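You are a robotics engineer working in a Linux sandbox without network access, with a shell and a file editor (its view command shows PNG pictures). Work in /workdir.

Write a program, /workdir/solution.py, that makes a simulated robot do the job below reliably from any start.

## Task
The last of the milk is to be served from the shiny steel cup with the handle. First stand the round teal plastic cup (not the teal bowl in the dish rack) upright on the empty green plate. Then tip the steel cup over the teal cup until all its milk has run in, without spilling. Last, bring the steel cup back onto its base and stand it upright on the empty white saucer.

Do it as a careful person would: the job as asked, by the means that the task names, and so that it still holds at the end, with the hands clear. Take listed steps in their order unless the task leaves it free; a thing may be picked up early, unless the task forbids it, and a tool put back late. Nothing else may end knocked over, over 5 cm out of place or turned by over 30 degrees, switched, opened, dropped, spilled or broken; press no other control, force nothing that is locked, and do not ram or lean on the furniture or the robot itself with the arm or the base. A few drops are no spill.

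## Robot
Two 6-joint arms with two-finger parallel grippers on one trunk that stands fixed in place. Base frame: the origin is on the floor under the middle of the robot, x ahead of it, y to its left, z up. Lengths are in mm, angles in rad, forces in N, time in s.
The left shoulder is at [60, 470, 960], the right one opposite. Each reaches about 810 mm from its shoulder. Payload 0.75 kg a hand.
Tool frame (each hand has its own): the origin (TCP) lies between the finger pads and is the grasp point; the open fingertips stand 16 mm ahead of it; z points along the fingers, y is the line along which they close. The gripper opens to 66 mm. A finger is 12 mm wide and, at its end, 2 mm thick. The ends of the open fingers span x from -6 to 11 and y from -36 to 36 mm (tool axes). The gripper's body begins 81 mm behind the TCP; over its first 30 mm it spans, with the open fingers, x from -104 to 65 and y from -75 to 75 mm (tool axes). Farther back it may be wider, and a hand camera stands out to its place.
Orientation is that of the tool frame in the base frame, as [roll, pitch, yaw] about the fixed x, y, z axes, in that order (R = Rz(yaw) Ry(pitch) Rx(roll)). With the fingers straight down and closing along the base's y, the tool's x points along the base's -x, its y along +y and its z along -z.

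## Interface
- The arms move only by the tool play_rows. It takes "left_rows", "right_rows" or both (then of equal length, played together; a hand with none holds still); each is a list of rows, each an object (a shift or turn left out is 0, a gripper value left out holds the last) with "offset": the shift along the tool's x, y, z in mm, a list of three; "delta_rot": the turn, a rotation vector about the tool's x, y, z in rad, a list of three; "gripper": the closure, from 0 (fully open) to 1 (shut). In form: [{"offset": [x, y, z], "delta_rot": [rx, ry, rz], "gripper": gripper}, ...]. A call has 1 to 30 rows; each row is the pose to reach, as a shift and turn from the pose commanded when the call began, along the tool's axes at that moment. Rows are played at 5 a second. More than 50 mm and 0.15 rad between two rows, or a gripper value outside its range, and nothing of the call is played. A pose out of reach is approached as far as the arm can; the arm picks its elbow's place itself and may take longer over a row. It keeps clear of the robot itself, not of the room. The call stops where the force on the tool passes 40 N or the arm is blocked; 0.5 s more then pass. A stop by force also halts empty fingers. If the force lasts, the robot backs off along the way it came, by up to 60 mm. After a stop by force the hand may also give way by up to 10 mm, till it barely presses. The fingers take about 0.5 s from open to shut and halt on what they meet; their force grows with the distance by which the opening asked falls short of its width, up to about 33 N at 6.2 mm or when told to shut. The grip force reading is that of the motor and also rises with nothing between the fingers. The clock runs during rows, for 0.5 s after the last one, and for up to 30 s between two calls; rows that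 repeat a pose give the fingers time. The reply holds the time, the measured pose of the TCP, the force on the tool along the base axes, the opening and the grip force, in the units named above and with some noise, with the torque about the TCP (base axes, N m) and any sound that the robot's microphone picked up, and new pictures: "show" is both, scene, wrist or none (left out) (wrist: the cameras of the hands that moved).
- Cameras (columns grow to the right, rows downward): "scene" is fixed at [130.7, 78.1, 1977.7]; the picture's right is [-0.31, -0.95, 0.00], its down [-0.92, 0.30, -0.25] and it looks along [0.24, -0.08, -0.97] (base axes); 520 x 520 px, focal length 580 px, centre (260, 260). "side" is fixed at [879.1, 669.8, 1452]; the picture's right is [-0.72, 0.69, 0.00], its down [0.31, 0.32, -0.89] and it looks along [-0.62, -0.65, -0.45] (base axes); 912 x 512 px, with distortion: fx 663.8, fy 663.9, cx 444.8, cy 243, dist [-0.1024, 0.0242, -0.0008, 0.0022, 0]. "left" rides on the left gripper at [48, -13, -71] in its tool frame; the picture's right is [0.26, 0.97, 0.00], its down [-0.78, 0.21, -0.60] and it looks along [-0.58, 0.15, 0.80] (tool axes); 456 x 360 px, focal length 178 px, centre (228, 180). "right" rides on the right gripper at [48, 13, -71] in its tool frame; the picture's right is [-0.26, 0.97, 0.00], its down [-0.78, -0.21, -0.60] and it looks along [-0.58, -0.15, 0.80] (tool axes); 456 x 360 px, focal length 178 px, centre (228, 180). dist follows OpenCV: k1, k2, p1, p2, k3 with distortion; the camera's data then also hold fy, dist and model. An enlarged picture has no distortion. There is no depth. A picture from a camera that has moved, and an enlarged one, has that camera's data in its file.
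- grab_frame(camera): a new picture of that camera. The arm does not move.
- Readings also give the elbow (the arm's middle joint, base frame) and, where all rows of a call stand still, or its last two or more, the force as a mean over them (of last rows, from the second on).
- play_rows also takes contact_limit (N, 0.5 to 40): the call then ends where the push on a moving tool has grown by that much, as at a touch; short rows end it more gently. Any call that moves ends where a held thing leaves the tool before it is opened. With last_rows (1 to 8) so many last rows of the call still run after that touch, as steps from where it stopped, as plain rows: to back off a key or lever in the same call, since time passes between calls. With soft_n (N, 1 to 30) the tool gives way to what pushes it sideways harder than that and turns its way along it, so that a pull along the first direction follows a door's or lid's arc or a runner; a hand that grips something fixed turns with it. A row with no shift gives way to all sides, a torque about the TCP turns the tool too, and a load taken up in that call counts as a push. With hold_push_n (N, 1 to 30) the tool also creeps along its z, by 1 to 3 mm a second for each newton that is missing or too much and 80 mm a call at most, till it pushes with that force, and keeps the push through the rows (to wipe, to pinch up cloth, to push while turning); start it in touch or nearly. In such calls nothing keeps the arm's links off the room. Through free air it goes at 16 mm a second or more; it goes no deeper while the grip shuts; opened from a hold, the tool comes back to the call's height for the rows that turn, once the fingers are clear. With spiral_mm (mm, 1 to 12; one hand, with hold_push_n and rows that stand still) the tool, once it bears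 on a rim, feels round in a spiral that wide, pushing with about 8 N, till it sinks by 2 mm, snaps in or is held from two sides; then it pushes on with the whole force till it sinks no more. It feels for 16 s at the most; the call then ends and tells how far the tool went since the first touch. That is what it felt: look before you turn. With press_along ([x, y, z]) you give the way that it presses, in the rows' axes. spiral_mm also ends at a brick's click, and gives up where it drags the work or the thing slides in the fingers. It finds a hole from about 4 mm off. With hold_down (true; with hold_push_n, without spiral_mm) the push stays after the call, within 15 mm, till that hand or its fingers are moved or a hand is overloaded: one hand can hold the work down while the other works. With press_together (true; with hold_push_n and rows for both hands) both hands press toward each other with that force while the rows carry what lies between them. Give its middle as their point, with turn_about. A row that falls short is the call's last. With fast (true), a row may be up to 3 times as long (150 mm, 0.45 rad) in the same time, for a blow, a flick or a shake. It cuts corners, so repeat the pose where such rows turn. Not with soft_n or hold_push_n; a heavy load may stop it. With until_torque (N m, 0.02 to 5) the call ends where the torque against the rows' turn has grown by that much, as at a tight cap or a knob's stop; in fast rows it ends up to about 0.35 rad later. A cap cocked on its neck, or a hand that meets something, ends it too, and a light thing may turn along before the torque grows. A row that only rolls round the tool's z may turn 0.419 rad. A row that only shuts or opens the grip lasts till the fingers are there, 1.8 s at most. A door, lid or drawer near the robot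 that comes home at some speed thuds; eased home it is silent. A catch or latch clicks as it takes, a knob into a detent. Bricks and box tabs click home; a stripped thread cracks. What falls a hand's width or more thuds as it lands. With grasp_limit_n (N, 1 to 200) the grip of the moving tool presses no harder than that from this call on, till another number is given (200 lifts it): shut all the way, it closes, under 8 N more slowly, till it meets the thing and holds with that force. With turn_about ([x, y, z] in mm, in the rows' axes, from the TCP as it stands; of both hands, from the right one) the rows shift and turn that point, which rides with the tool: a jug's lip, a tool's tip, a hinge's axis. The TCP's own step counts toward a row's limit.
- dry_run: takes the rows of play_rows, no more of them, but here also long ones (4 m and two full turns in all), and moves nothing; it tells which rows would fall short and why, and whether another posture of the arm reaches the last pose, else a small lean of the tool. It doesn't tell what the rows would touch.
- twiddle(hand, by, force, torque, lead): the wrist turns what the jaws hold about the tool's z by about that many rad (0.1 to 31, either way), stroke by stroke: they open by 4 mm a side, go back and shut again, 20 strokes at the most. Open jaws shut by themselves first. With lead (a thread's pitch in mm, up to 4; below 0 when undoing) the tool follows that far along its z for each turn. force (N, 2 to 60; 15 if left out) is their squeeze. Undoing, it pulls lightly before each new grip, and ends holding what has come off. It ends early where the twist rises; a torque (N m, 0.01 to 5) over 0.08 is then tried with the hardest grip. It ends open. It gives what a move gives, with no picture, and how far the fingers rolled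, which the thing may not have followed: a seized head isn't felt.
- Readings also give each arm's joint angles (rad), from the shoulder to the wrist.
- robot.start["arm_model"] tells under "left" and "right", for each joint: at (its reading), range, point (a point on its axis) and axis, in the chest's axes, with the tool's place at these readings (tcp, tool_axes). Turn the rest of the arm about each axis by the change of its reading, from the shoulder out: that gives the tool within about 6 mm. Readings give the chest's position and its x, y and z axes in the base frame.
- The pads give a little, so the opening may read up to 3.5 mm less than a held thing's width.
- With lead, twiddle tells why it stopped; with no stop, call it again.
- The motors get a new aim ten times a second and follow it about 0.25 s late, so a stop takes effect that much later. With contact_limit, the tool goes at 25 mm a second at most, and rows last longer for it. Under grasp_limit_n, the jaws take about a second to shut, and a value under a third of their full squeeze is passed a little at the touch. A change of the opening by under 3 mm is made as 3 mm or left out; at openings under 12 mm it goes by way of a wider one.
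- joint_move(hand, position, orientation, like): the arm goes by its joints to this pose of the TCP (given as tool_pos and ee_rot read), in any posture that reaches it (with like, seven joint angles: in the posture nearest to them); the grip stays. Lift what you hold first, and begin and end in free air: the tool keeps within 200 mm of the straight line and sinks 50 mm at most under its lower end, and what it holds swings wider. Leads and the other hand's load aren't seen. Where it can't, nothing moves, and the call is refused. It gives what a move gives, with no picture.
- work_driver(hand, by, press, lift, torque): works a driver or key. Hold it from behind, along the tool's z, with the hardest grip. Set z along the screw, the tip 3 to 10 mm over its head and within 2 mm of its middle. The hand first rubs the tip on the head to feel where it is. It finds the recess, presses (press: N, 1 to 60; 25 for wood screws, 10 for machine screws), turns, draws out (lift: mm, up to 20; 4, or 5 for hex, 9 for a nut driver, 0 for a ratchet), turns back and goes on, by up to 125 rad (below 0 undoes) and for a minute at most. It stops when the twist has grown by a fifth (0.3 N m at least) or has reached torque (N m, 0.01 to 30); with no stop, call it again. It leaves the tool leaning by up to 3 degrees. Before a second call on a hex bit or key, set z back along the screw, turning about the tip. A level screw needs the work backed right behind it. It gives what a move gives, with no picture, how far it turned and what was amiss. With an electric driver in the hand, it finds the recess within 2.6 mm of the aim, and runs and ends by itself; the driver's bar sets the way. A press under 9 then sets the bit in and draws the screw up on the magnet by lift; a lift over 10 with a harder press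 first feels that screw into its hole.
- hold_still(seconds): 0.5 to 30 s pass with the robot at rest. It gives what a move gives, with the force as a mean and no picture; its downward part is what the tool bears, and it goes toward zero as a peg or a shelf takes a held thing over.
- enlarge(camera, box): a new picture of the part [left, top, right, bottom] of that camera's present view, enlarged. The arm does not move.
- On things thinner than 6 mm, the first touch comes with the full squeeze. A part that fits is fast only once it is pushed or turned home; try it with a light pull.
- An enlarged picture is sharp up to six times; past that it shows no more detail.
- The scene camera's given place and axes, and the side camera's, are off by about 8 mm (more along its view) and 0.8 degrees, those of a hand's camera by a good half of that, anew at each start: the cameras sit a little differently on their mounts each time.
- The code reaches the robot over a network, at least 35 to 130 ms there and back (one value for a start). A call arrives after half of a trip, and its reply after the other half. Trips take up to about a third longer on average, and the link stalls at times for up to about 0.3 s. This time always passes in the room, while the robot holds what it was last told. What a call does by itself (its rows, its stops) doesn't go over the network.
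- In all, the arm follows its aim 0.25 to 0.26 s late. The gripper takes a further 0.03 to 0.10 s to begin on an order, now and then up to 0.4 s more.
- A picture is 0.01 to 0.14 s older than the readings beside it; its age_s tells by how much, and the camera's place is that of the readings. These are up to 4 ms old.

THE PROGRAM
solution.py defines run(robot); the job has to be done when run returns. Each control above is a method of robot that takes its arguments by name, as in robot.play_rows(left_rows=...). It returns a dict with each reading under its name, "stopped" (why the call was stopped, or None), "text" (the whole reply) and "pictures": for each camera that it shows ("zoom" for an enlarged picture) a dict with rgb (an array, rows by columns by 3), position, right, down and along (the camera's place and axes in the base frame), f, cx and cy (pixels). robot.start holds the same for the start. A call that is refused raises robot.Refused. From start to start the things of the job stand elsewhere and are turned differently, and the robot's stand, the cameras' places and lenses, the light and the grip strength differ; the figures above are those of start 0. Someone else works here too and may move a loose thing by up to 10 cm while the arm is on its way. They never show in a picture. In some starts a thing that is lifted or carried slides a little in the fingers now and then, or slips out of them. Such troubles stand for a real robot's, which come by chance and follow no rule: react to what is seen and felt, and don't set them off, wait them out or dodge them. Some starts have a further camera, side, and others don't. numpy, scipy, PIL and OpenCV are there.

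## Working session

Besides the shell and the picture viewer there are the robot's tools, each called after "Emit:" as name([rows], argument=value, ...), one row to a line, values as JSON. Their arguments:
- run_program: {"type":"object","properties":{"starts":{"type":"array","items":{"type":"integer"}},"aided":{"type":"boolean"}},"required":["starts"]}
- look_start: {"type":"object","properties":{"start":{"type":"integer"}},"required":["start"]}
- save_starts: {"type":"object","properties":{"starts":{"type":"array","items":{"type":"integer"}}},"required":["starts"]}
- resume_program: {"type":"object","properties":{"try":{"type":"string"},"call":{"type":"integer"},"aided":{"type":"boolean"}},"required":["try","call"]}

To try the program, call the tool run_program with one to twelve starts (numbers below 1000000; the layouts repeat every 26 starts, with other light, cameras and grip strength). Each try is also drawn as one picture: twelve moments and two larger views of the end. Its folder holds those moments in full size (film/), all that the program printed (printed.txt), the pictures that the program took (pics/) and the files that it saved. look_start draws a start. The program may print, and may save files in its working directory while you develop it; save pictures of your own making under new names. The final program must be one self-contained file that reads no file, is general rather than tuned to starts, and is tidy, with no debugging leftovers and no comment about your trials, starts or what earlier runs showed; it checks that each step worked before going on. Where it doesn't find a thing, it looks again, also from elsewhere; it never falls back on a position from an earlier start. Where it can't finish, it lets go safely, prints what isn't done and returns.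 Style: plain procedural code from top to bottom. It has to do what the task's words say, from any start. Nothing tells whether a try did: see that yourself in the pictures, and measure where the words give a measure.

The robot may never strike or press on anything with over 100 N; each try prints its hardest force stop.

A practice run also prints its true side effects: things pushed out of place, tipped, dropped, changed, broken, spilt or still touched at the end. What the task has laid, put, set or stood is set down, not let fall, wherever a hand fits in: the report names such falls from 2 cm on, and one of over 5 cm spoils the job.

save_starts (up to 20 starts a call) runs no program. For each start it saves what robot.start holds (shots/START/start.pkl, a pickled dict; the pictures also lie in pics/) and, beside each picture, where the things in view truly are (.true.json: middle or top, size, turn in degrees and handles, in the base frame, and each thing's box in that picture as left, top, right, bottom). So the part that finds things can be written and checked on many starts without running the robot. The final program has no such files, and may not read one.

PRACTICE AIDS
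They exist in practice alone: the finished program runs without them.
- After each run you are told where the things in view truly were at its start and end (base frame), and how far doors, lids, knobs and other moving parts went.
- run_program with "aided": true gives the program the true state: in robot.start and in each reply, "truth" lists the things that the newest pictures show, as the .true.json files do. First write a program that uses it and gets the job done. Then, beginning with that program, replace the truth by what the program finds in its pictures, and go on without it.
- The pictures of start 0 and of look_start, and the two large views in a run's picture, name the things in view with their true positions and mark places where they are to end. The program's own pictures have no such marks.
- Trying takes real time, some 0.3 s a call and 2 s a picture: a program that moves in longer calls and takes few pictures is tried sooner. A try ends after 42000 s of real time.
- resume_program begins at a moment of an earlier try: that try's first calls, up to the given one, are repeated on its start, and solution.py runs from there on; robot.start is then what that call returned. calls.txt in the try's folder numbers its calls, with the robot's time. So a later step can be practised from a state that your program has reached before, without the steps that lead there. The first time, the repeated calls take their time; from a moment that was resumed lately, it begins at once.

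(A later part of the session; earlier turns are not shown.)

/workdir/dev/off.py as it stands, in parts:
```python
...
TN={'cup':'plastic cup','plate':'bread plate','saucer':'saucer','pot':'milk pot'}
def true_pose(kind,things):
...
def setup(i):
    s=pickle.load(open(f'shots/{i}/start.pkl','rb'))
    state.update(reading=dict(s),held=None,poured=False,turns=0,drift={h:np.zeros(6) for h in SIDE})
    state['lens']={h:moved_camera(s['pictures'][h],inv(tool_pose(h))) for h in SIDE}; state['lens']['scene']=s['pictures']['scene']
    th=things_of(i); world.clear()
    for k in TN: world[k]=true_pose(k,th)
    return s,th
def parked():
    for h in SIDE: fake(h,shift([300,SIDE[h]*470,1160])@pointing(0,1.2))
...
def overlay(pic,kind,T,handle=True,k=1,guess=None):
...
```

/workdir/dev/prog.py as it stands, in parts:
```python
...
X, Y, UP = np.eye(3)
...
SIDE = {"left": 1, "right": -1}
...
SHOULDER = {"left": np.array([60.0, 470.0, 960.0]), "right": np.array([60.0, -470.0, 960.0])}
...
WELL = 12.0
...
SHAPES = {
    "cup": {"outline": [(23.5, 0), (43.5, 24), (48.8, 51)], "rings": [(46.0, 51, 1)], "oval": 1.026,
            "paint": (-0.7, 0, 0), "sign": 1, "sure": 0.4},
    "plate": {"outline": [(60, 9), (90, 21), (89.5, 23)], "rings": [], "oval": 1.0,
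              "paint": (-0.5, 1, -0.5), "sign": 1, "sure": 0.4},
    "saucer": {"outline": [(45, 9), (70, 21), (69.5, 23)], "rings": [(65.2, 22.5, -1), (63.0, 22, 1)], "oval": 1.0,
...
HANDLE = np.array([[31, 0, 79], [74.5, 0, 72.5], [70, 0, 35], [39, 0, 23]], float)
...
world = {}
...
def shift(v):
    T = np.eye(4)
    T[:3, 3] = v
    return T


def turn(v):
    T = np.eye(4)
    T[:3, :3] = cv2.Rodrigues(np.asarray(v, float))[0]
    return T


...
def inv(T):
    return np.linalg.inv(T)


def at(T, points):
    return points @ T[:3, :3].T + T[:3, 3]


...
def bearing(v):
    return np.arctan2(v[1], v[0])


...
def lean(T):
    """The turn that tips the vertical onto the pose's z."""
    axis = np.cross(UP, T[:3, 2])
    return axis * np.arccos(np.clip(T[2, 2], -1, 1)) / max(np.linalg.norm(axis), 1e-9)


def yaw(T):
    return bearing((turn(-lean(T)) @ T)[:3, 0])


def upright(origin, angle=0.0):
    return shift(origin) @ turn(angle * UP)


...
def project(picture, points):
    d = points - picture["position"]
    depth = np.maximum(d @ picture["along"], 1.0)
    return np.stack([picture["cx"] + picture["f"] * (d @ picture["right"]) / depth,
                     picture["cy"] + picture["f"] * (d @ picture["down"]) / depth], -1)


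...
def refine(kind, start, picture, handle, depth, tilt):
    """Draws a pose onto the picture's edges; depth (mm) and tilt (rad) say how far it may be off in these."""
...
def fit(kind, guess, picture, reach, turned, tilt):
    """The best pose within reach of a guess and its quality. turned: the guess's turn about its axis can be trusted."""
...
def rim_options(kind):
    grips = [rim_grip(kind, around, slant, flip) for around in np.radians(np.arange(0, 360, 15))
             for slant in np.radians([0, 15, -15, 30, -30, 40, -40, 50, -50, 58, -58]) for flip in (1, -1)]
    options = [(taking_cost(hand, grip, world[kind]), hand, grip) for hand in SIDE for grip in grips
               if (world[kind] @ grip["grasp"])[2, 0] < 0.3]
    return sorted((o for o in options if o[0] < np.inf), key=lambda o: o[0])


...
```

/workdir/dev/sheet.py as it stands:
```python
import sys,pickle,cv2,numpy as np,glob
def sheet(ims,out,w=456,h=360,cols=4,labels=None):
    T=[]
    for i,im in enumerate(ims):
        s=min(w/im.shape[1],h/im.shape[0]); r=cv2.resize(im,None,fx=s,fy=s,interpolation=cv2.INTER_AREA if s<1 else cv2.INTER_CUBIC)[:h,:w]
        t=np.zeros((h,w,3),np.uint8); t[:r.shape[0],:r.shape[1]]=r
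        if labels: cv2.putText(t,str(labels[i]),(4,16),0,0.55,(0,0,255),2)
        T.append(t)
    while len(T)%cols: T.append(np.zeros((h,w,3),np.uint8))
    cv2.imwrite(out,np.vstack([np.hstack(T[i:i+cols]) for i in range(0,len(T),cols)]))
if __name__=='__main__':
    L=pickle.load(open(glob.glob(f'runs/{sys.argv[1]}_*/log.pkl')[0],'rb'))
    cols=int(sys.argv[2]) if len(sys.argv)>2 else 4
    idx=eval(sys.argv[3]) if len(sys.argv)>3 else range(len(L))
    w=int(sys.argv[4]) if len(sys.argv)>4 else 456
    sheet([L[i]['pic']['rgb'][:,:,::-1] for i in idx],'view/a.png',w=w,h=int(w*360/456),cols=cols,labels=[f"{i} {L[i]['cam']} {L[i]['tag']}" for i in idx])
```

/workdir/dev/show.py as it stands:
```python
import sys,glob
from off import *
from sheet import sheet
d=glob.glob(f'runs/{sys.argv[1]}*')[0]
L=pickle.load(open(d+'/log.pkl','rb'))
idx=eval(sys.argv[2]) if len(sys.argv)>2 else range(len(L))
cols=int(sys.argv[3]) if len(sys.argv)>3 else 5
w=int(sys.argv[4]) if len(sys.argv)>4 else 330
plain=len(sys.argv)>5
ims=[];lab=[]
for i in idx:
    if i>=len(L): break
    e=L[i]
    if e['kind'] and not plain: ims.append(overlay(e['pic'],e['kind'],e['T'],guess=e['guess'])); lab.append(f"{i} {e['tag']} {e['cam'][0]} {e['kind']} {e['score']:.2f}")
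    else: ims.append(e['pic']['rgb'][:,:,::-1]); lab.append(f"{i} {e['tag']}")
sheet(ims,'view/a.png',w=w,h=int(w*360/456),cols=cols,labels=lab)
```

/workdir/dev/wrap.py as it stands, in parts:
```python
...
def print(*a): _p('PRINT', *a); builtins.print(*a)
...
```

View /workdir/view/a.png

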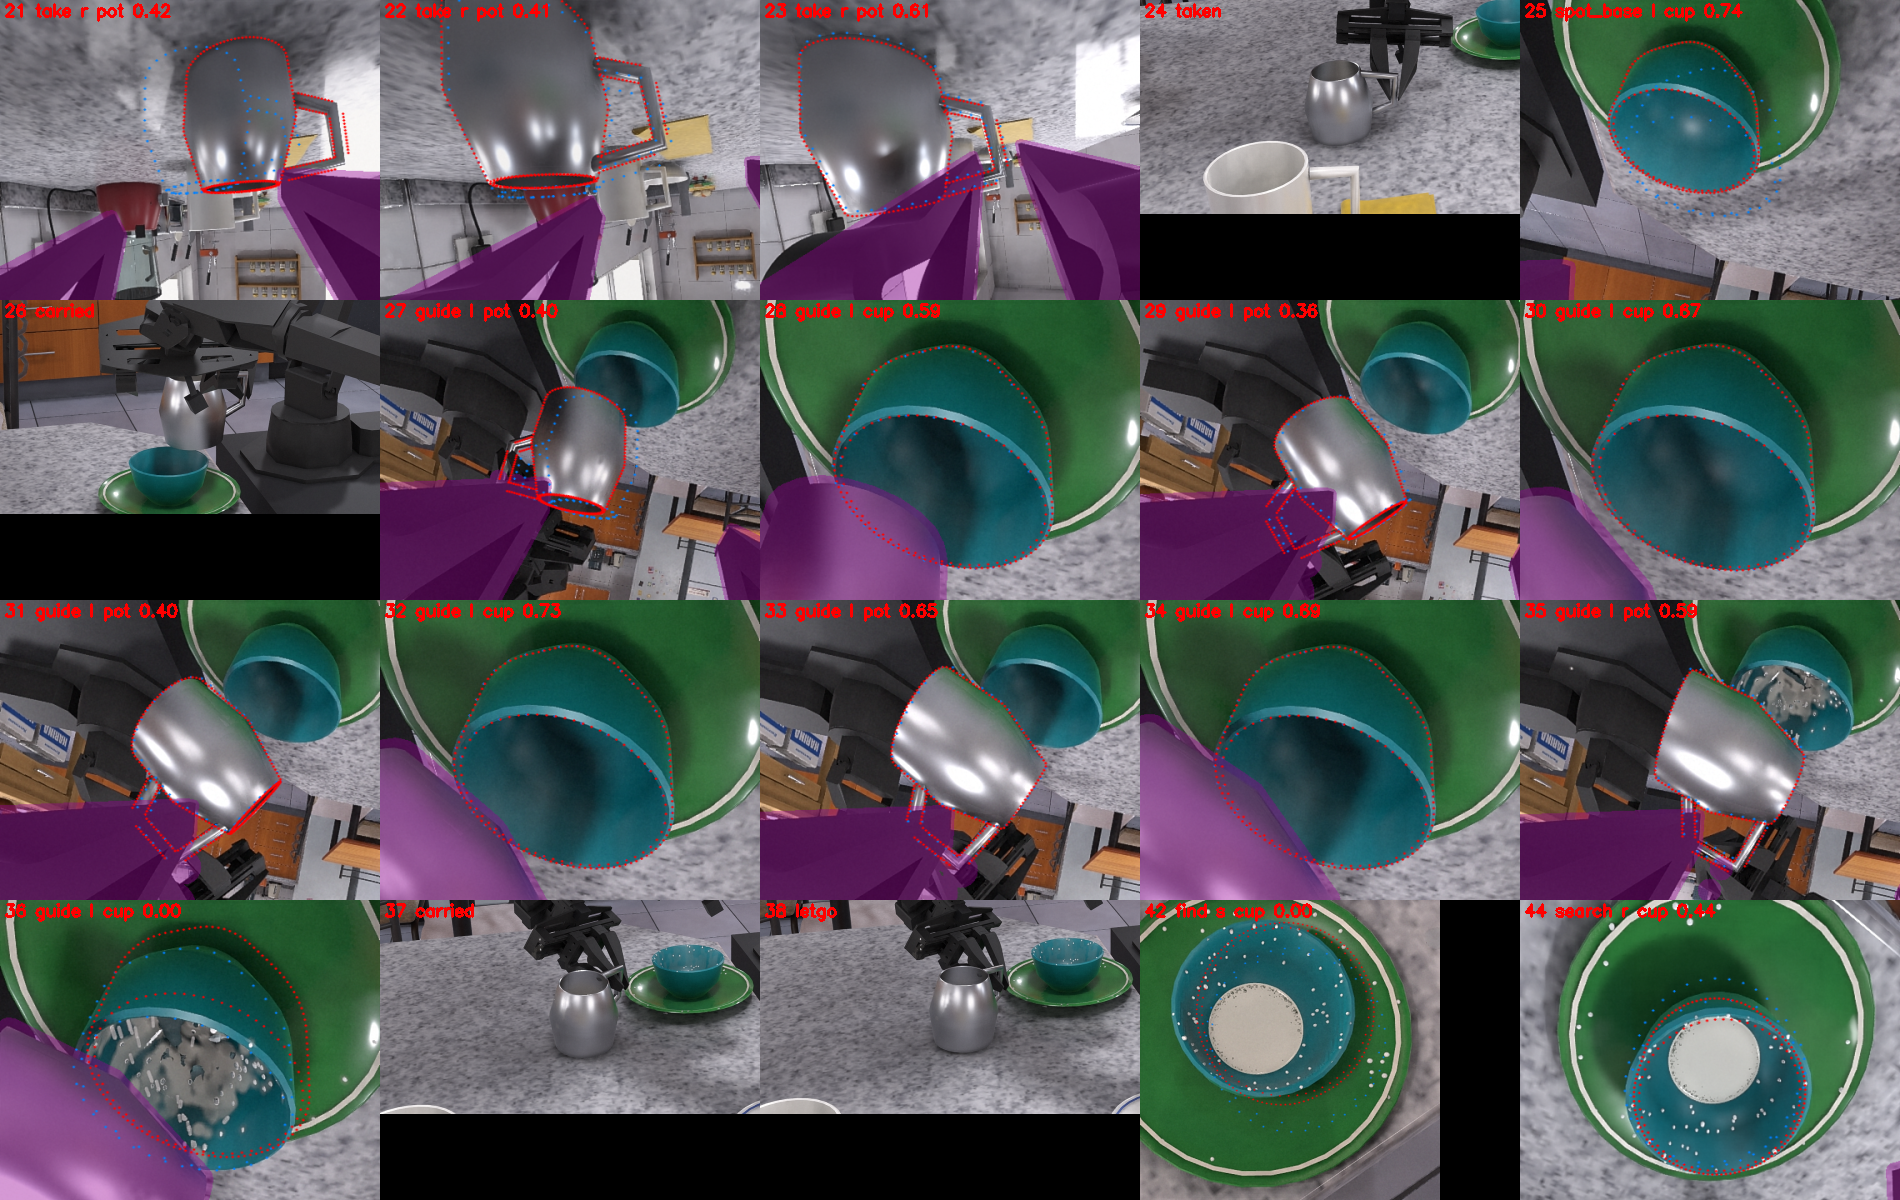

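```bash
cd /workdir && OMP_NUM_THREADS=1 python3 dev/show.py 016 "[24,26,37,38,49,51,52,61,63,70,46,47,48]" 4 470; grep -n "c13[2-9]\]\|c14[0-8]\]" runs/016_start17/out.txt | cut -c1-200
```

```text
171:[ 176.8 c132]   #49 peek taken true [ 502.9 -101.9] foot 900.0 yaw -146 tilt 0 | held [ 505.3 -100.7  906.8] yaw -133 lean [ 0. -0.]
172:[ 176.8 c132]   -> opening 9.4 level 6.8 grasp off [-0.1  1.1 -0.6]
173:[ 176.8 c132] pour 
174:[ 176.8 c132] post_watch 
175:[ 181.6 c133]      left 20 [ 372.7  -63.5 1106.8] F [-17.5  20.8 -10. ] o 66.0 q [ 49.2  32.9  45.8  36.9  68.5 -51.3]
176:[ 181.6 c133]   -> left [ 372.7  -63.5 1106.8] q=[-49.2  32.8  45.9 -36.9  68.5  51.2]
177:[ 181.6 c134]   #50 spot_base left cup 0.00 [ 346.1 -187.6  904.2] yaw 62 lean [ 0.  -0.3] moved [-5.3 24.  -7.8] true [ 346. -212.] foot 909.0 yaw -119 tilt 0
178:[ 181.6 c134] PRINT Trying again, because the teal cup is not where it was
179:[ 181.6 c134] clear_hands 
180:[ 181.6 c134] put_aside 
181:[ 181.6 c134] carry [ 505.2 -100.5  922.8] yaw -133 lean [0. 0.]
182:[ 183.2 c135]      right 3 [ 453.5 -155.8  965. ] F [ -0.8   0.1 -11.3] o 9.4 q [  18.8   35.3   75.2   58.4   87.8 -116. ]
183:[ 184.4 c136]      right 3 [ 454.1 -155.8  976. ] F [ -0.7   1.  -12.7] o 9.6 q [  18.7   34.8   74.3   59.    88.7 -115.7]
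184:[ 185.4 c137]      right 2 [ 456.2 -154.9  979.2] F [24.1  8.  -6.7] o 9.6 q [  18.7   34.3   74.3   59.1   88.1 -116.1]
185:[ 185.4 c138]   #51 peek carried true [ 501.7 -101.7] foot 898.0 yaw -145 tilt 10 | held [ 507.4 -100.4  924.5] yaw -133 lean [ 0.1 -0.4]
186:[ 185.4 c138]   -> [ 507.4 -100.4  924.5] yaw -133 lean [ 0.1 -0.4] opening 9.6
187:[ 185.4 c138] put_down [ 505.2 -100.5  906.8] yaw -133 lean [0. 0.]
188:[ 186.9 c139]      right 4 [ 453.9 -155.2  974.7] F [6.9 0.7 3.7] o 9.6 q [  18.7   34.2   75.6   59.5   87.5 -118.2]
189:[ 187.8 c140]      right 1 [ 453.8 -155.2  974.2] F [ 3.7 -0.7  5.3] o 9.6 q [  18.7   34.2   75.7   59.5   87.4 -118.5]
190:[ 188.6 c141]      right 1 [ 453.8 -155.2  973.4] F [ 3.1 -0.9  5.2] o 9.6 q [  18.7   34.3   75.8   59.5   87.3 -118.8]
191:[ 189.4 c142]      right 1 [ 453.6 -155.3  970.5] F [ 3.  -1.1  6.2] o 9.6 q [  18.7   34.4   76.1   59.5   87.1 -119.3]
192:[ 190.2 c143]      right 1 [ 453.4 -155.1  966.8] F [ 1.2 -1.3  5.3] o 9.4 q [  18.7   34.7   76.3   59.5   86.9 -119.7]
193:[ 191.0 c144]      right 1 [ 453.9 -154.5  963. ] F [ 2.3 -1.1  5.9] o 9.4 q [  18.8   35.1   76.4   59.6   86.5 -120.1]
194:[ 191.8 c145]      right 1 [ 453.8 -154.3  962.3] F [-1.7 -3.4  6. ] o 9.4 q [  18.8   35.2   76.5   59.7   86.4 -120.3]
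195:[ 192.6 c146]      right 1 [ 454.  -153.3  962.2] F [ 3.8 -1.4  8.9] o 9.4 q [  18.8   35.2   76.7   60.    86.3 -120.4]
196:[ 193.4 c147]      right 1 [ 453.7 -153.5  961.9] F [ 6.8 -1.3 11. ] o 9.4 q [  18.7   35.2   77.    60.5   86.3 -121.2]
197:[ 193.4 c148]   #52 peek letgo true [ 502.1 -100.2] foot 900.0 yaw -147 tilt 0 | held [505.5 -96.7 910.2] yaw -132 lean [ 1.9 -1.6]
198:[ 193.4 c148] let_go [505.5 -96.7 910.2] yaw -132 lean [ 1.9 -1.6]
```

View /workdir/view/a.png

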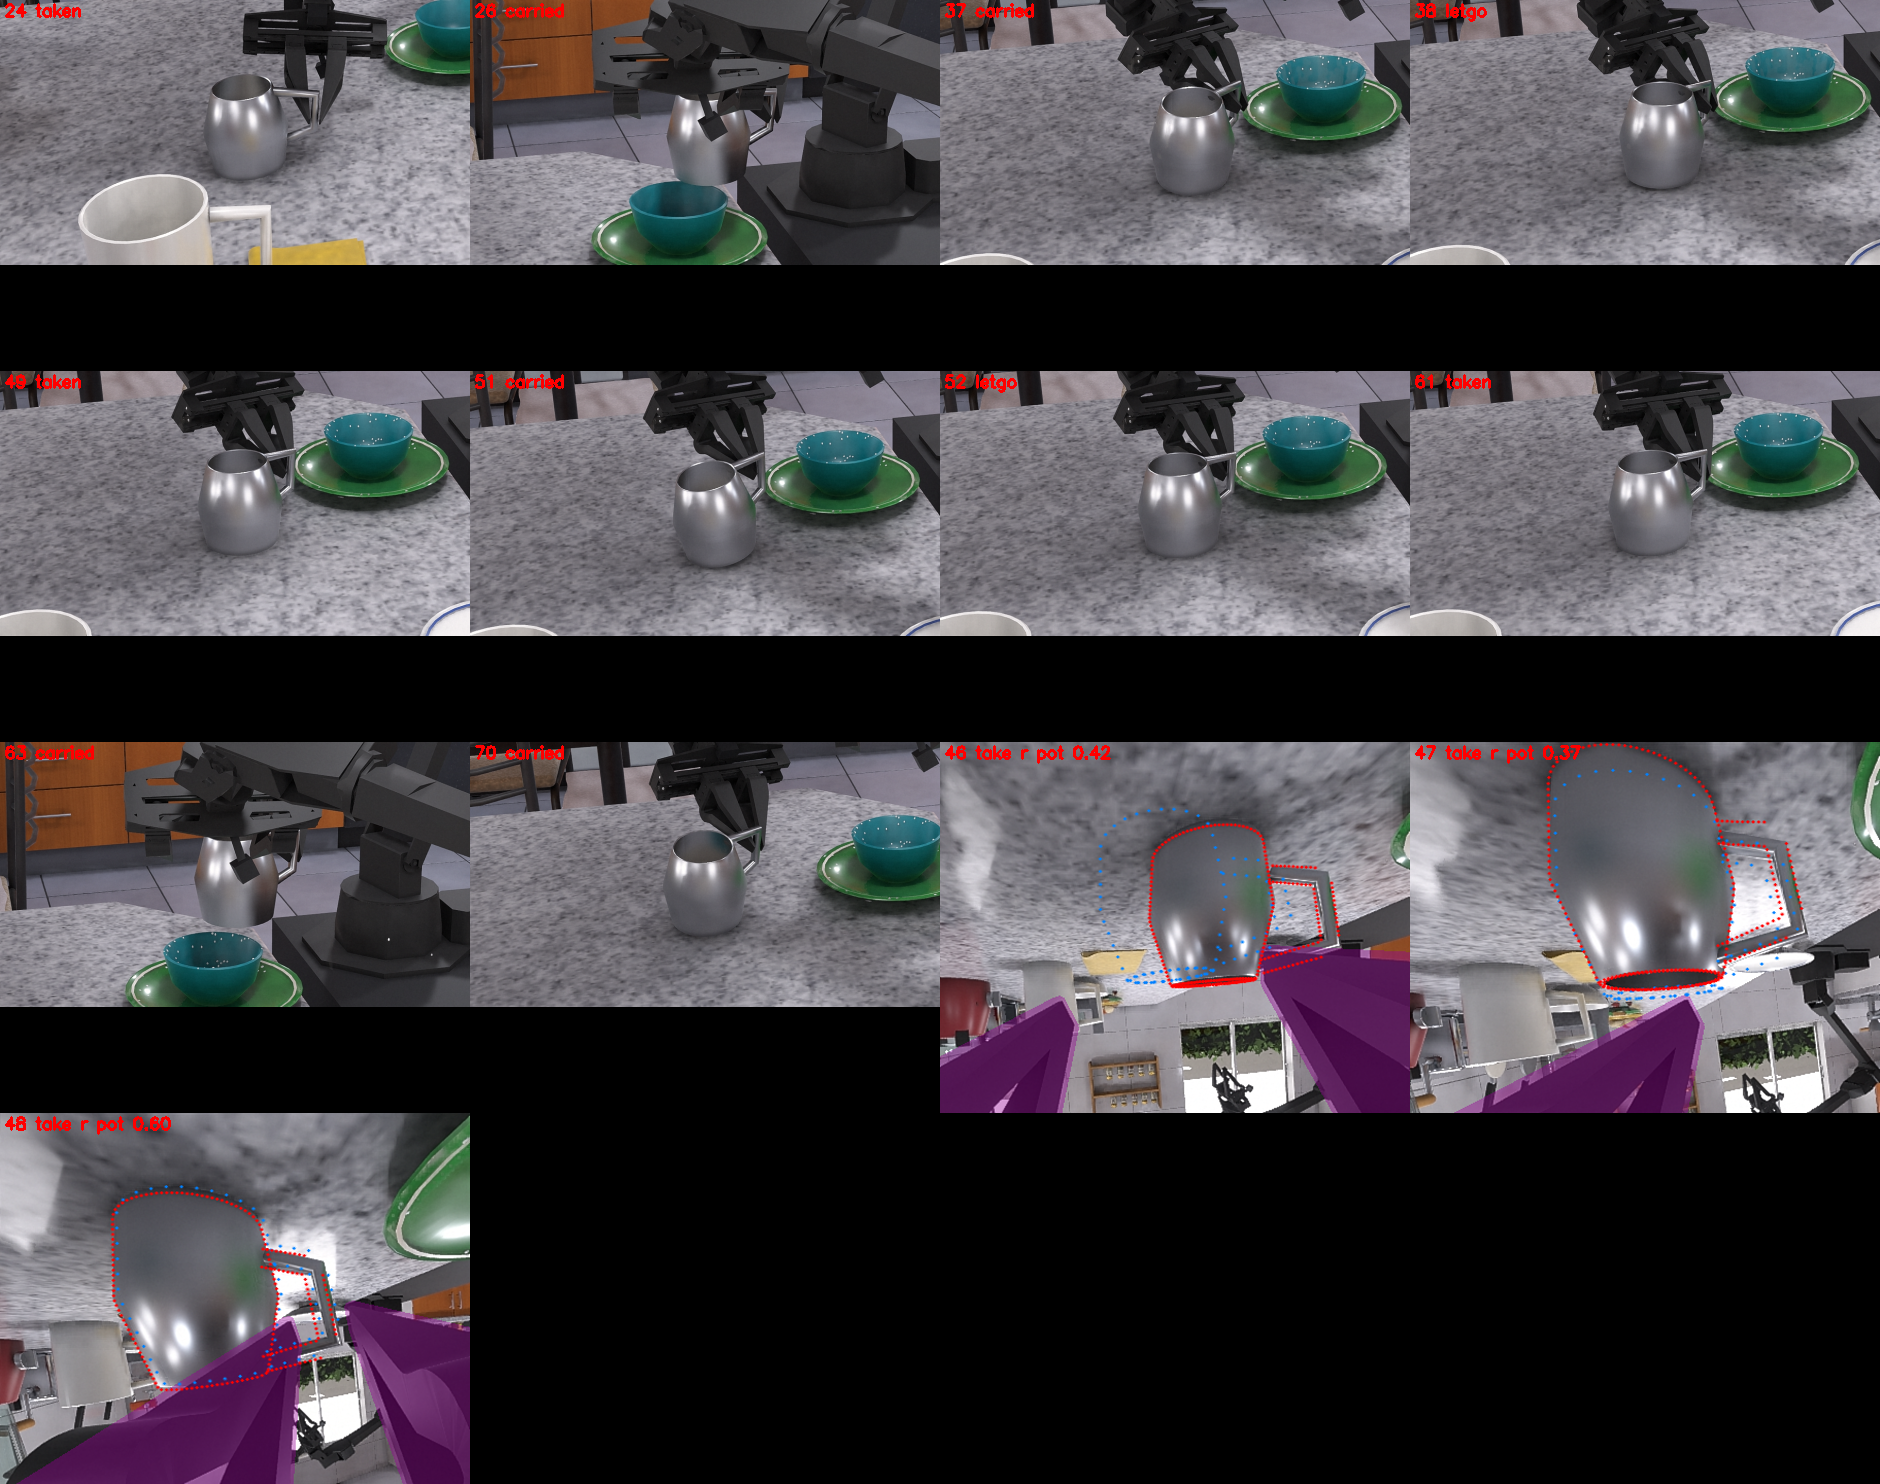

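```bash
cd /workdir && cat > dev/t12.py <<'EOF'
from off import *
import glob
np.set_printoptions(precision=1,suppress=True,linewidth=200)
L=pickle.load(open(glob.glob(f'runs/{sys.argv[1]}*')[0]+'/log.pkl','rb'))
base=None
for i,e in enumerate(L):
    if e['tag']=='spot_base': base=e
    if e['tag']=='guide' and e['kind']!=base['kind']:
        th=e['truth']; t=[t for t in th if t['name']==TN[e['kind']]]
        if not t: continue
        t=t[0]; b=true_pose(base['kind'],th)
        B=base['T']; rel=inv(shift(B[:3,3])@turn(lean(B)))@e['T']
        c=at(rel,np.array([18,0,42.5]) if e['kind']=='pot' else np.array([0,0,25.5]))
        tr=np.array(t['centre'])-b[:3,3]
        print(i,e['kind'],'over',base['kind'],f"score {e['score']:.2f}",'meas',c,'err',c-tr,'tilt',np.degrees(np.arccos(rel[2,2])).round(1),t['tilt'],'lip',at(rel,np.array([-29,0,85.])), 'o',e['read']['right_opening'],e['read']['left_opening'])
EOF
OMP_NUM_THREADS=1 python3 dev/t12.py 016
cat > dev/t13.py <<'EOF'
from off import *
import glob
np.set_printoptions(precision=1,suppress=True,linewidth=200)
L=pickle.load(open(glob.glob(f'runs/016*')[0]+'/log.pkl','rb'))
idx=[i for i,e in enumerate(L) if e['kind']=='cup'][:48]
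paints=[(-0.7,0,0),(-0.8,0,0.5),(-0.7,0,0.7),(-0.5,-0.3,0.7)]
for i in idx:
    e=L[i]; out=f"{i:3d} {e['tag'][:6]:6s} {e['cam'][0]}"
    for p in paints:
        SHAPES['cup']['paint']=p; pic=dict(e['pic']); pic['mask']=pic['mask'].astype(np.float32)
        s,T=fit('cup',e['guess'],pic,*e['args']); tr=true_pose('cup',e['truth'])
        out+=f" | {s:.2f} {str((T[:3,3]-tr[:3,3]).round().astype(int)):14s}{str(np.degrees(lean(T))[:2].round().astype(int)):8s}"
    print(out)
EOF
OMP_NUM_THREADS=1 python3 dev/t13.py
```

```text
10 cup over plate score 0.79 meas [-5.2 20.3 68.9] err [0.8 4.3 2.9] tilt 4.2 4 lip [  5.1  45.3 129.3] o 3.4 66.0
12 cup over plate score 0.74 meas [ 0.4  1.  53.2] err [1.4 6.  3.2] tilt 0.7 0 lip [  4.8  29.  113.1] o 3.4 66.0
27 pot over cup score 0.40 meas [-51.5  -3.5 119.4] err [-2.5 -2.5 -1.6] tilt 0.7 3 lip [ -5.1   6.8 161.3] o 9.4 66.0
29 pot over cup score 0.36 meas [-57.6  11.  144.8] err [-4.6 -3.  -1.2] tilt 43.8 46 lip [  5.    1.2 143.3] o 9.4 66.0
31 pot over cup score 0.40 meas [-51.5  20.2 132.5] err [-2.5  0.2 -0.5] tilt 56.7 59 lip [  5.   -3.9 117.1] o 9.4 66.0
33 pot over cup score 0.65 meas [-45.7  21.8 125.6] err [-0.7  2.8  0.6] tilt 68.0 70 lip [ 6.  -2.7 98.3] o 9.4 66.0
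35 pot over cup score 0.59 meas [-38.6  14.9 121.6] err [-1.6  1.9 -0.4] tilt 79.2 81 lip [ 9.  -2.1 83.4] o 9.4 66.0
64 pot over cup score 0.38 meas [-46.6 -12.9 123.6] err [-3.6 -1.9 -3.4] tilt 1.8 1 lip [ -6.    8.  167.5] o 9.4 66.0
66 pot over cup score 0.37 meas [-59.9   2.4 144.2] err [-5.9 -4.6 -3.8] tilt 43.4 47 lip [  3.4   2.7 143.3] o 9.4 66.0
68 pot over cup score 0.38 meas [-52.5  16.2 135.2] err [-5.5 -0.8 -2.8] tilt 56.6 59 lip [  5.6  -3.7 119.7] o 9.4 66.0
96 pot over cup score 0.44 meas [-47.3   1.1 124.6] err [0.7 6.1 4.6] tilt 0.9 2 lip [  0.1   4.8 166.5] o 9.4 66.0
98 pot over cup score 0.41 meas [-58.    6.  139.8] err [-3.  -2.  -1.2] tilt 46.5 44 lip [  2.9 -11.  135.1] o 9.4 66.0
100 pot over cup score 0.76 meas [-46.1  25.2 133.5] err [-1.1  3.2  1.5] tilt 55.0 53 lip [ 11.6   3.1 119.4] o 9.4 66.0
102 pot over cup score 0.70 meas [-40.4  27.2 133.3] err [2.6 8.2 5.3] tilt 64.7 64 lip [ 13.8   4.9 109.2] o 9.4 66.0
104 pot over cup score 0.65 meas [-40.9  17.7 124.6] err [2.1 9.7 5.6] tilt 79.5 79 lip [ 5.4 -2.  86.2] o 9.4 66.0
106 pot over cup score 0.57 meas [-34.1   8.  118.4] err [-0.1  5.   3.4] tilt 92.4 92 lip [ 4.5 -4.2 69.7] o 9.4 66.0
108 pot over cup score 0.75 meas [-17.2   6.4 118.5] err [0.8 4.4 3.5] tilt 105.5 105 lip [12.2  4.6 62.4] o 9.4 66.0
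110 pot over cup score 0.65 meas [ -2.6   4.2 124. ] err [0.4 5.2 4. ] tilt 120.4 119 lip [ 9.1 -1.6 62. ] o 9.4 66.0
  2 search s | 0.72 [15  9  8]    [ 2 -1]  | 0.83 [12 12 16]    [ 2 -1]  | 0.82 [16  9  6]    [ 1 -1]  | 0.79 [17  8  5]    [ 1 -1] 
  4 take   r | 0.73 [-7 -2  1]    [2 5]    | 0.79 [ 1  1 -5]    [3 0]    | 0.75 [ 1  0 -5]    [3 0]    | 0.74 [ 1  0 -5]    [3 0]   
  5 take   r | 0.85 [-9 -1  1]    [1 6]    | 0.84 [-9 -1  1]    [1 6]    | 0.79 [-9 -1  1]    [1 6]    | 0.80 [-9 -1  1]    [1 6]   
  6 take   r | 0.82 [-7 -2  0]    [1 5]    | 0.78 [-7 -2  0]    [1 5]    | 0.72 [-7 -2  0]    [1 5]    | 0.73 [-7 -2  0]    [1 5]   
 10 guide  l | 0.79 [-6 10 -7]    [6 4]    | 0.77 [-6 10 -7]    [5 4]    | 0.74 [ -7   3 -11] [3 5]    | 0.73 [-5 10 -7]    [5 3]   
 12 guide  l | 0.74 [ -5  12 -12] [3 1]    | 0.82 [ -5  12 -12] [3 1]    | 0.81 [ -4  11 -12] [3 1]    | 0.80 [ -5  10 -12] [3 2]   
 16 stand_ l | 0.67 [ -5   4 -15] [ 1 -1]  | 0.83 [ -5   5 -15] [ 1 -1]  | 0.88 [ -6   5 -15] [ 2 -1]  | 0.85 [ -5   5 -15] [ 1 -1] 
 19 find   s | 0.69 [11 11 24]    [0 0]    | 0.92 [19  8  0]    [0 0]    | 0.96 [19 10  2]    [-1  0]  | 0.96 [19  9  2]    [-1  0] 
 25 spot_b l | 0.74 [ -5   7 -15] [2 2]    | 0.90 [ -3   6 -16] [ 1 -1]  | 0.93 [ -3   6 -15] [ 1 -1]  | 0.92 [ -3   6 -15] [ 1 -1] 
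 28 guide  l | 0.59 [ -4   7 -16] [2 2]    | 0.84 [ -4   7 -16] [2 2]    | 0.87 [ -4   8 -16] [2 2]    | 0.84 [ -3   8 -16] [2 2]   
 30 guide  l | 0.67 [ -5   7 -15] [2 2]    | 0.87 [ -5   7 -15] [2 2]    | 0.86 [ -4   8 -15] [2 3]    | 0.88 [ -5   7 -15] [2 2]   
 32 guide  l | 0.73 [ -5   6 -16] [2 2]    | 0.88 [ -4   7 -15] [2 2]    | 0.86 [ -4   7 -15] [2 2]    | 0.84 [ -4   7 -15] [2 2]   
 34 guide  l | 0.69 [ -5   6 -16] [2 2]    | 0.82 [ -4   7 -16] [2 2]    | 0.87 [ -4   8 -16] [2 2]    | 0.84 [ -4   8 -16] [2 2]   
 36 guide  l | 0.00 [  1  11 -21] [2 2]    | 0.51 [ -3   7 -16] [2 2]    | 0.61 [ -4   7 -16] [1 2]    | 0.58 [ -4   7 -16] [2 2]   
 42 find   s | 0.00 [12  0 -6]    [0 0]    | 0.66 [18 11  9]    [-1  0]  | 0.71 [18 11  4]    [0 0]    | 0.71 [10 21 36]    [0 1]   
 43 search s | 0.00 [ 15  -2 -14] [0 0]    | 0.70 [ 21   9 -10] [-1  0]  | 0.71 [15 15 17]    [-1  0]  | 0.71 [15 15 17]    [-1  0] 
 44 search r | 0.44 [  5   0 -14] [-1 -2]  | 0.58 [ 3  0 -7]    [1 0]    | 0.70 [-1 -4 -3]    [ 2 -3]  | 0.68 [-1 -4 -3]    [ 2 -4] 
 50 spot_b l | 0.00 [ 0 24 -5]    [0 0]    | 0.66 [ -4   5 -16] [1 3]    | 0.68 [ -3   5 -16] [0 0]    | 0.68 [ -3   5 -16] [0 0]   
 56 find   s | 0.52 [12  3  0]    [0 0]    | 0.74 [15 13 16]    [-1  1]  | 0.76 [14 14 18]    [-1  0]  | 0.78 [15 14 17]    [-1  0] 
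 62 spot_b l | 0.62 [ -5   7 -14] [3 3]    | 0.66 [ -3   5 -16] [ 0 -1]  | 0.70 [ -5   6 -15] [3 2]    | 0.67 [ -3   5 -16] [-1  0] 
 65 guide  l | 0.48 [ -4   9 -14] [3 3]    | 0.58 [ -4   8 -15] [2 3]    | 0.64 [ -3   9 -15] [2 3]    | 0.61 [ -3   9 -15] [2 3]   
 67 guide  l | 0.49 [ -4   9 -14] [3 3]    | 0.63 [ -4   9 -14] [2 3]    | 0.67 [ -4   9 -14] [2 3]    | 0.65 [ -4   9 -14] [2 3]   
 69 guide  l | 0.36 [ -4   9 -14] [2 3]    | 0.61 [ -4   9 -14] [2 3]    | 0.65 [ -4   9 -14] [2 3]    | 0.63 [ -4   9 -14] [2 3]   
 75 find   s | 0.00 [ 14  -3 -14] [0 0]    | 0.73 [15 13 17]    [-1  1]  | 0.72 [11 20 31]    [0 0]    | 0.73 [15 16 20]    [0 0]   
 76 search s | 0.50 [13  2 -3]    [0 0]    | 0.67 [21  9 -7]    [-1  0]  | 0.72 [15 16 18]    [0 0]    | 0.71 [15 16 19]    [0 0]   
 82 spot_b l | 0.00 [ 0 25 -4]    [0 0]    | 0.68 [ -3   3 -17] [0 0]    | 0.69 [ -4   8 -14] [2 3]    | 0.69 [ -3   4 -16] [-1  0] 
 88 find   s | 0.45 [ 16  -2 -16] [0 0]    | 0.71 [15 14 17]    [-1  1]  | 0.74 [14 14 17]    [-1  0]  | 0.77 [14 14 18]    [-1  0] 
 94 spot_b l | 0.61 [ -4  -1 -19] [1 0]    | 0.70 [ -3  -1 -19] [2 0]    | 0.71 [ -3  -1 -19] [1 1]    | 0.70 [ -3  -1 -19] [2 0]   
 97 guide  l | 0.47 [ -3   0 -20] [0 0]    | 0.57 [ -3   0 -19] [ 0 -1]  | 0.56 [ -2   0 -20] [1 0]    | 0.55 [ -2   0 -20] [1 0]   
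 99 guide  l | 0.57 [ -4  -1 -19] [2 0]    | 0.63 [ -4  -1 -19] [2 0]    | 0.65 [ -4  -1 -19] [2 0]    | 0.64 [ -4  -1 -19] [2 0]   
101 guide  l | 0.52 [ -4  -1 -19] [1 0]    | 0.60 [ -4  -1 -19] [2 0]    | 0.59 [ -3  -1 -19] [1 1]    | 0.58 [ -3  -1 -20] [1 1]   
103 guide  l | 0.53 [ -3  -1 -19] [0 0]    | 0.62 [ -3  -1 -19] [2 0]    | 0.63 [ -3  -1 -19] [1 1]    | 0.63 [ -3  -1 -19] [1 0]   
105 guide  l | 0.50 [ -4  -1 -19] [2 0]    | 0.63 [ -4  -1 -19] [2 0]    | 0.66 [ -4  -1 -19] [2 0]    | 0.65 [ -3  -1 -19] [2 0]   
107 guide  l | 0.48 [ -4   0 -19] [1 0]    | 0.58 [ -4  -1 -19] [2 0]    | 0.48 [ -2  -1 -20] [1 0]    | 0.49 [ -2   0 -20] [1 0]   
109 guide  l | 0.47 [ -4  -2 -19] [2 0]    | 0.54 [ -4  -2 -19] [2 0]    | 0.43 [ -2   1 -20] [1 0]    | 0.51 [ -4  -1 -19] [2 0]   
111 guide  l | 0.53 [ -4  -2 -20] [1 0]    | 0.58 [ -4  -2 -19] [1 0]    | 0.41 [ -3   1 -21] [1 0]    | 0.54 [ -4  -2 -19] [1 0]   
117 find   s | 0.00 [ 13  -4 -14] [0 0]    | 0.56 [13 15 27]    [0 0]    | 0.63 [13 18 33]    [0 0]    | 0.62 [12 16 27]    [-1  0] 
118 search s | 0.00 [ 20  -8 -35] [0 0]    | 0.45 [20 10  3]    [ 0 -1]  | 0.59 [15 14 20]    [0 0]    | 0.60 [17 12 13]    [0 0]   
119 search r | 0.00 [ -2 -28 -38] [ 0 -1]  | 0.44 [-5 -8  3]    [-1 -1]  | 0.56 [-7 -8  7]    [1 3]    | 0.64 [-1 -4 -3]    [ 2 -3] 
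120 search r | 0.00 [ -4 -26 -34] [ 0 -1]  | 0.58 [-6 -5  5]    [2 1]    | 0.64 [-2 -2  1]    [ 2 -4]  | 0.64 [-6 -8  8]    [-2 -1] 
123 find   s | 0.29 [10 15 32]    [1 0]    | 0.58 [13 15 27]    [0 0]    | 0.65 [13 18 28]    [0 0]    | 0.63 [12 16 26]    [-1  0] 
124 search r | 0.00 [ -4 -27 -38] [-1  0]  | 0.45 [-5 -7  3]    [ 0 -1]  | 0.56 [-7 -7  7]    [2 2]    | 0.65 [-1 -4 -3]    [ 2 -3] 
125 search r | 0.00 [ -2 -23 -40] [ 1 -1]  | 0.52 [-5 -2  4]    [ 3 -1]  | 0.63 [-2 -2  1]    [ 2 -4]  | 0.62 [-3 -2  2]    [ 2 -3] 
128 find   s | 0.34 [ 8 16 36]    [0 0]    | 0.57 [13 15 27]    [0 0]    | 0.64 [14 18 27]    [0 0]    | 0.63 [13 19 28]    [0 0]   
129 search s | 0.00 [ 18  -5 -25] [0 0]    | 0.45 [20 10  3]    [ 0 -1]  | 0.60 [17 12 14]    [0 0]    | 0.60 [17 12 12]    [0 0]   
130 search r | 0.33 [ -7 -11   4] [ 0 -1]  | 0.54 [-1 -4 -3]    [ 2 -3]  | 0.65 [ 0 -4 -3]    [ 2 -3]  | 0.64 [-1 -4 -3]    [ 2 -3] 
131 search r | 0.00 [ -5 -24 -38] [0 1]    | 0.57 [-6 -9  7]    [-1  0]  | 0.65 [-1 -3 -1]    [ 2 -4]  | 0.63 [-3 -3  2]    [ 2 -3] 
134 find   s | 0.32 [ 9 13 28]    [0 0]    | 0.57 [13 15 27]    [0 0]    | 0.61 [13 19 28]    [0 0]    | 0.62 [12 16 27]    [-1  0] 
```

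```bash
cd /workdir && OMP_NUM_THREADS=1 python3 dev/show.py 016 "[102,104,105,106,107,108,110,117,119]" 3 600 plain
```

```text
(no output)
```

View /workdir/view/a.png

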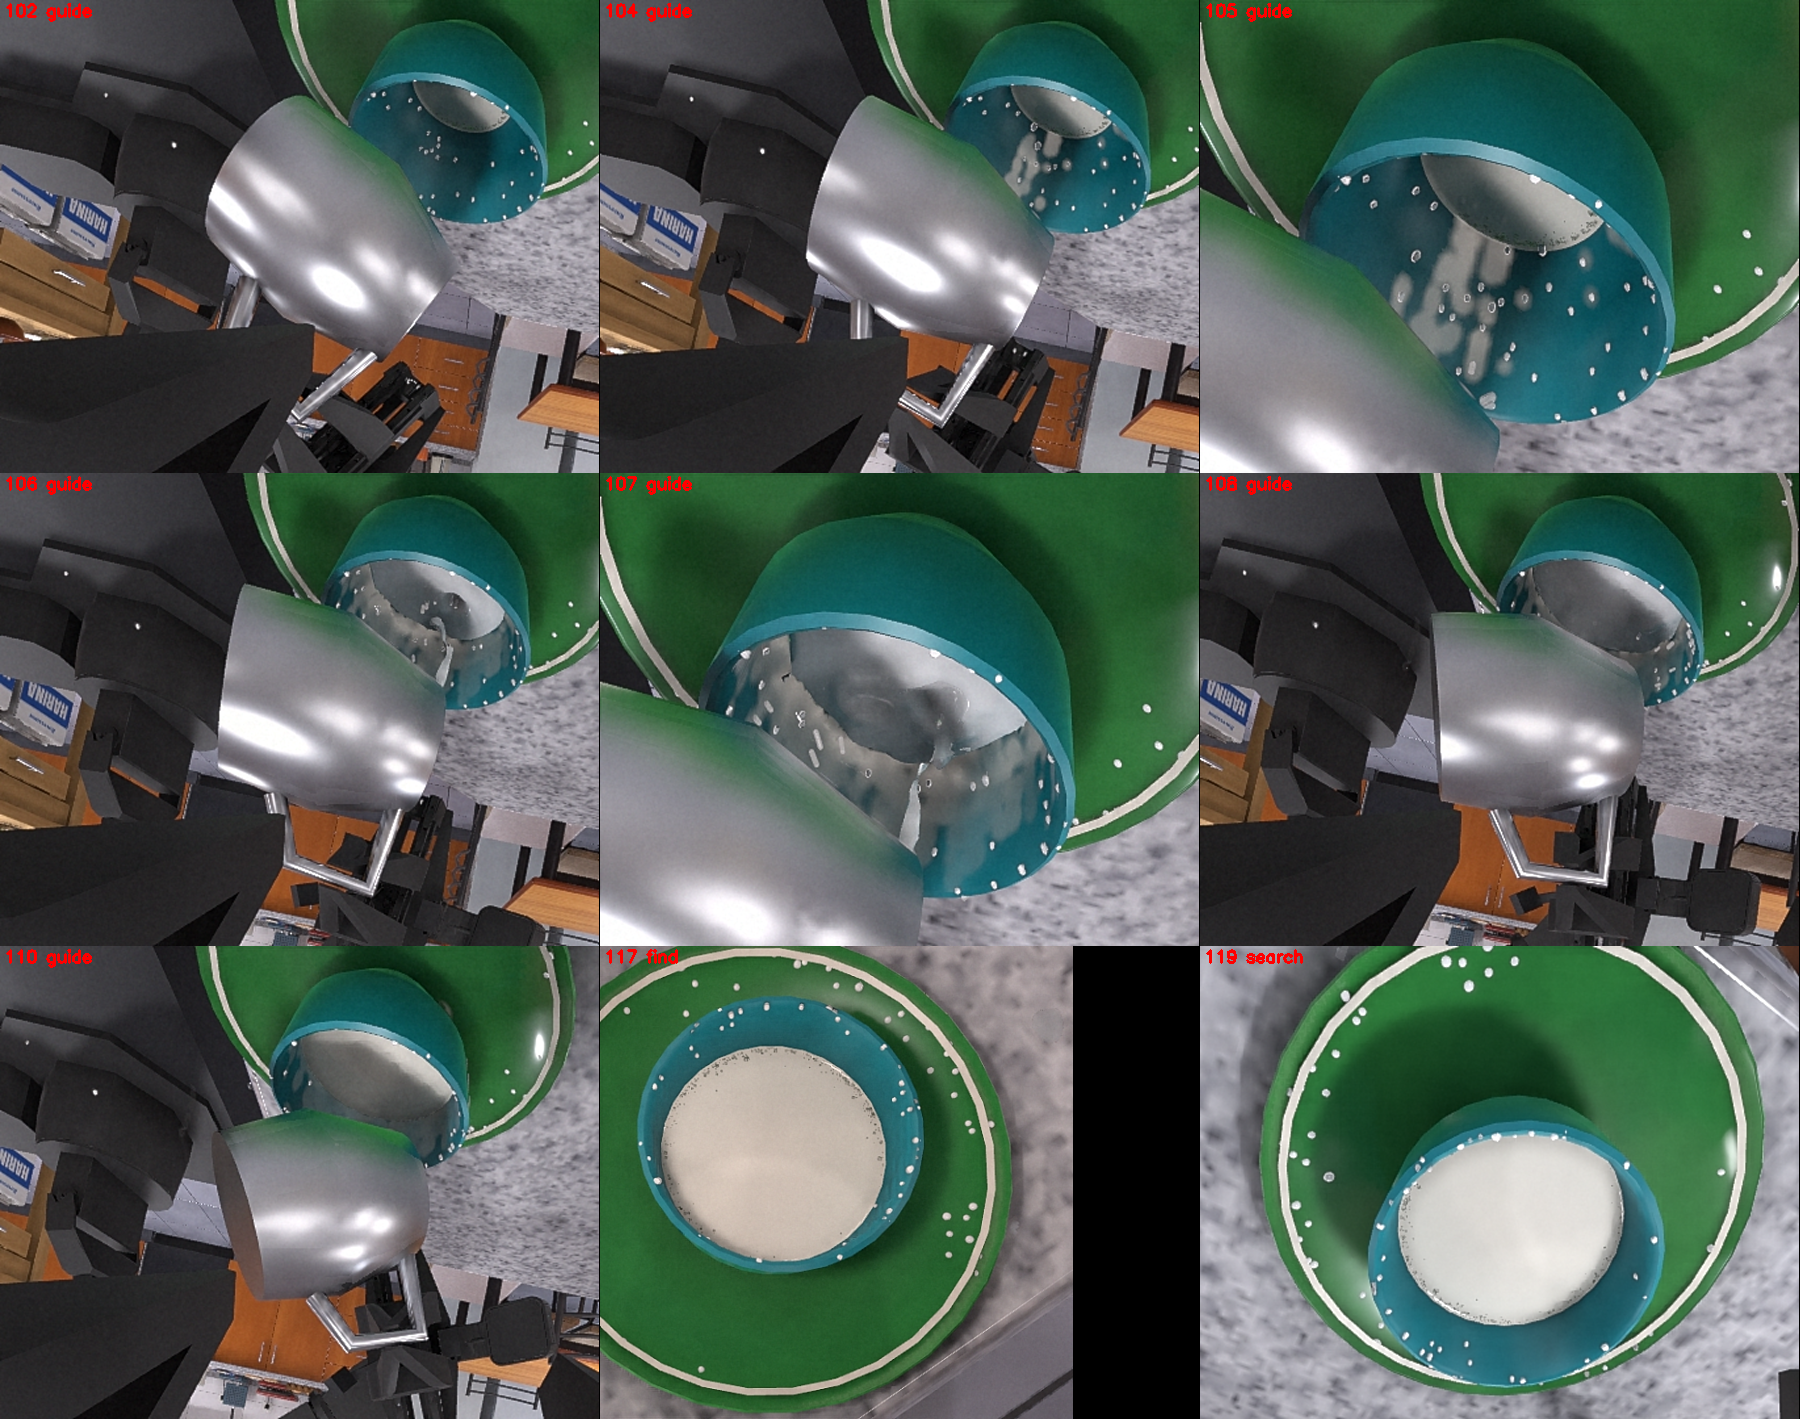

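```bash
cd /workdir && cat > dev/t14.py <<'EOF'
from off import *
np.set_printoptions(precision=1,suppress=True,linewidth=200)
for i in range(26):
    s,th=setup(i); parked()
    world['cup']=upright(world['plate'][:3,3]+WELL*UP)
    p=world['pot']; ro=rim_options('pot')
    d={h:np.linalg.norm((p[:3,3]-SHOULDER[h])[:2]).round() for h in SIDE}
    rel={h:np.degrees((yaw(p)-bearing(p[:3,3]-SHOULDER[h])+np.pi)%(2*np.pi)-np.pi).round() for h in SIDE}
    print(i,p[:2,3],'dist',list(d.values()),'handle rel',list(rel.values()),'rim opts',len(ro),[(round(float(c),2),h[0]) for c,h,g in ro[:2]])
EOF
OMP_NUM_THREADS=1 python3 dev/t14.py | sed 's/np.float64//g'
cat > dev/t15.py <<'EOF'
from off import *
import glob, prog
from sheet import sheet
L=pickle.load(open(glob.glob(f'runs/016*')[0]+'/log.pkl','rb'))
ims=[]
for i in (21,22,46,47,106,108):
    e=L[i]; pic=dict(e['pic']); pic['mask']=pic['mask'].astype(np.float32)
    T=refine('pot',e['T'],pic,False,10,0.06)
    tr=true_pose('pot',e['truth'])
    if i<100: T=T@turn((yaw(tr)-yaw(T))*UP)
    im=overlay(pic,'pot',T,k=3); uv=project(pic,at(T,HANDLE))*3; lo=np.maximum(uv.min(0)-90,0).astype(int); hi=(uv.max(0)+90).astype(int)
    ims.append(im[lo[1]:hi[1],lo[0]:hi[0]])
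sheet(ims,'view/a.png',w=600,h=520,cols=3)
EOF
OMP_NUM_THREADS=1 python3 dev/t15.py
```

```text
0 [550.2 130.5] dist [(596.0), (775.0)] handle rel [(56.0), (-30.0)] rim opts 28 [(0.24, 'l'), (0.24, 'l')]
1 [566.5  72. ] dist [(644.0), (742.0)] handle rel [(25.0), (-60.0)] rim opts 15 [(0.46, 'l'), (0.57, 'l')]
2 [566.   80.2] dist [(639.0), (747.0)] handle rel [(11.0), (-74.0)] rim opts 17 [(0.48, 'l'), (0.57, 'l')]
3 [ 614.7 -172.7] dist [(849.0), (629.0)] handle rel [(168.0), (91.0)] rim opts 19 [(0.42, 'r'), (0.43, 'r')]
4 [584.7 -29.3] dist [(724.0), (685.0)] handle rel [(-114.0), (162.0)] rim opts 0 []
5 [650.7 115. ] dist [(689.0), (831.0)] handle rel [(-58.0), (-134.0)] rim opts 5 [(0.79, 'l'), (0.93, 'l')]
6 [518.7 174. ] dist [(546.0), (791.0)] handle rel [(122.0), (34.0)] rim opts 72 [(0.06, 'l'), (0.07, 'l')]
7 [ 589.2 -163.4] dist [(825.0), (612.0)] handle rel [(103.0), (23.0)] rim opts 30 [(0.25, 'r'), (0.3, 'r')]
8 [ 613.4 -131.6] dist [(817.0), (649.0)] handle rel [(83.0), (5.0)] rim opts 13 [(0.58, 'r'), (0.71, 'r')]
9 [ 615.4 -202.7] dist [(872.0), (616.0)] handle rel [(-145.0), (139.0)] rim opts 20 [(0.4, 'r'), (0.44, 'r')]
10 [468.6  23. ] dist [(606.0), (640.0)] handle rel [(-162.0), (100.0)] rim opts 35 [(0.4, 'l'), (0.44, 'r')]
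11 [625.1  28.9] dist [(717.0), (754.0)] handle rel [(-86.0), (-165.0)] rim opts 0 []
12 [495.9 108.6] dist [(566.0), (724.0)] handle rel [(22.0), (-71.0)] rim opts 50 [(0.12, 'l'), (0.18, 'l')]
13 [657.6 183.7] dist [(663.0), (886.0)] handle rel [(11.0), (-63.0)] rim opts 10 [(0.75, 'l'), (0.79, 'l')]
14 [539.   66.4] dist [(626.0), (719.0)] handle rel [(107.0), (19.0)] rim opts 21 [(0.41, 'l'), (0.43, 'l')]
15 [551.  118.1] dist [(604.0), (766.0)] handle rel [(-147.0), (127.0)] rim opts 22 [(0.4, 'l'), (0.41, 'l')]
16 [ 606.5 -136. ] dist [(816.0), (640.0)] handle rel [(35.0), (-44.0)] rim opts 13 [(0.43, 'r'), (0.43, 'r')]
17 [609.9 -14.9] dist [(733.0), (714.0)] handle rel [(-145.0), (134.0)] rim opts 0 []
18 [620.6 141.8] dist [(650.0), (830.0)] handle rel [(-109.0), (173.0)] rim opts 12 [(0.48, 'l'), (0.57, 'l')]
19 [570.   44.2] dist [(664.0), (724.0)] handle rel [(13.0), (-72.0)] rim opts 9 [(0.78, 'l'), (0.8, 'l')]
20 [546.4  44.7] dist [(646.0), (708.0)] handle rel [(106.0), (18.0)] rim opts 14 [(0.45, 'l'), (0.57, 'l')]
21 [544.6 -62.8] dist [(720.0), (633.0)] handle rel [(85.0), (-3.0)] rim opts 22 [(0.57, 'r'), (0.57, 'r')]
22 [586.2 108.6] dist [(638.0), (782.0)] handle rel [(87.0), (5.0)] rim opts 15 [(0.43, 'l'), (0.45, 'l')]
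23 [605.   42.7] dist [(693.0), (748.0)] handle rel [(-143.0), (136.0)] rim opts 1 [(1.21, 'l')]
24 [568.  184.1] dist [(583.0), (828.0)] handle rel [(48.0), (-33.0)] rim opts 35 [(0.24, 'l'), (0.24, 'l')]
25 [531.4  45. ] dist [(635.0), (698.0)] handle rel [(12.0), (-78.0)] rim opts 24 [(0.46, 'l'), (0.57, 'l')]
```

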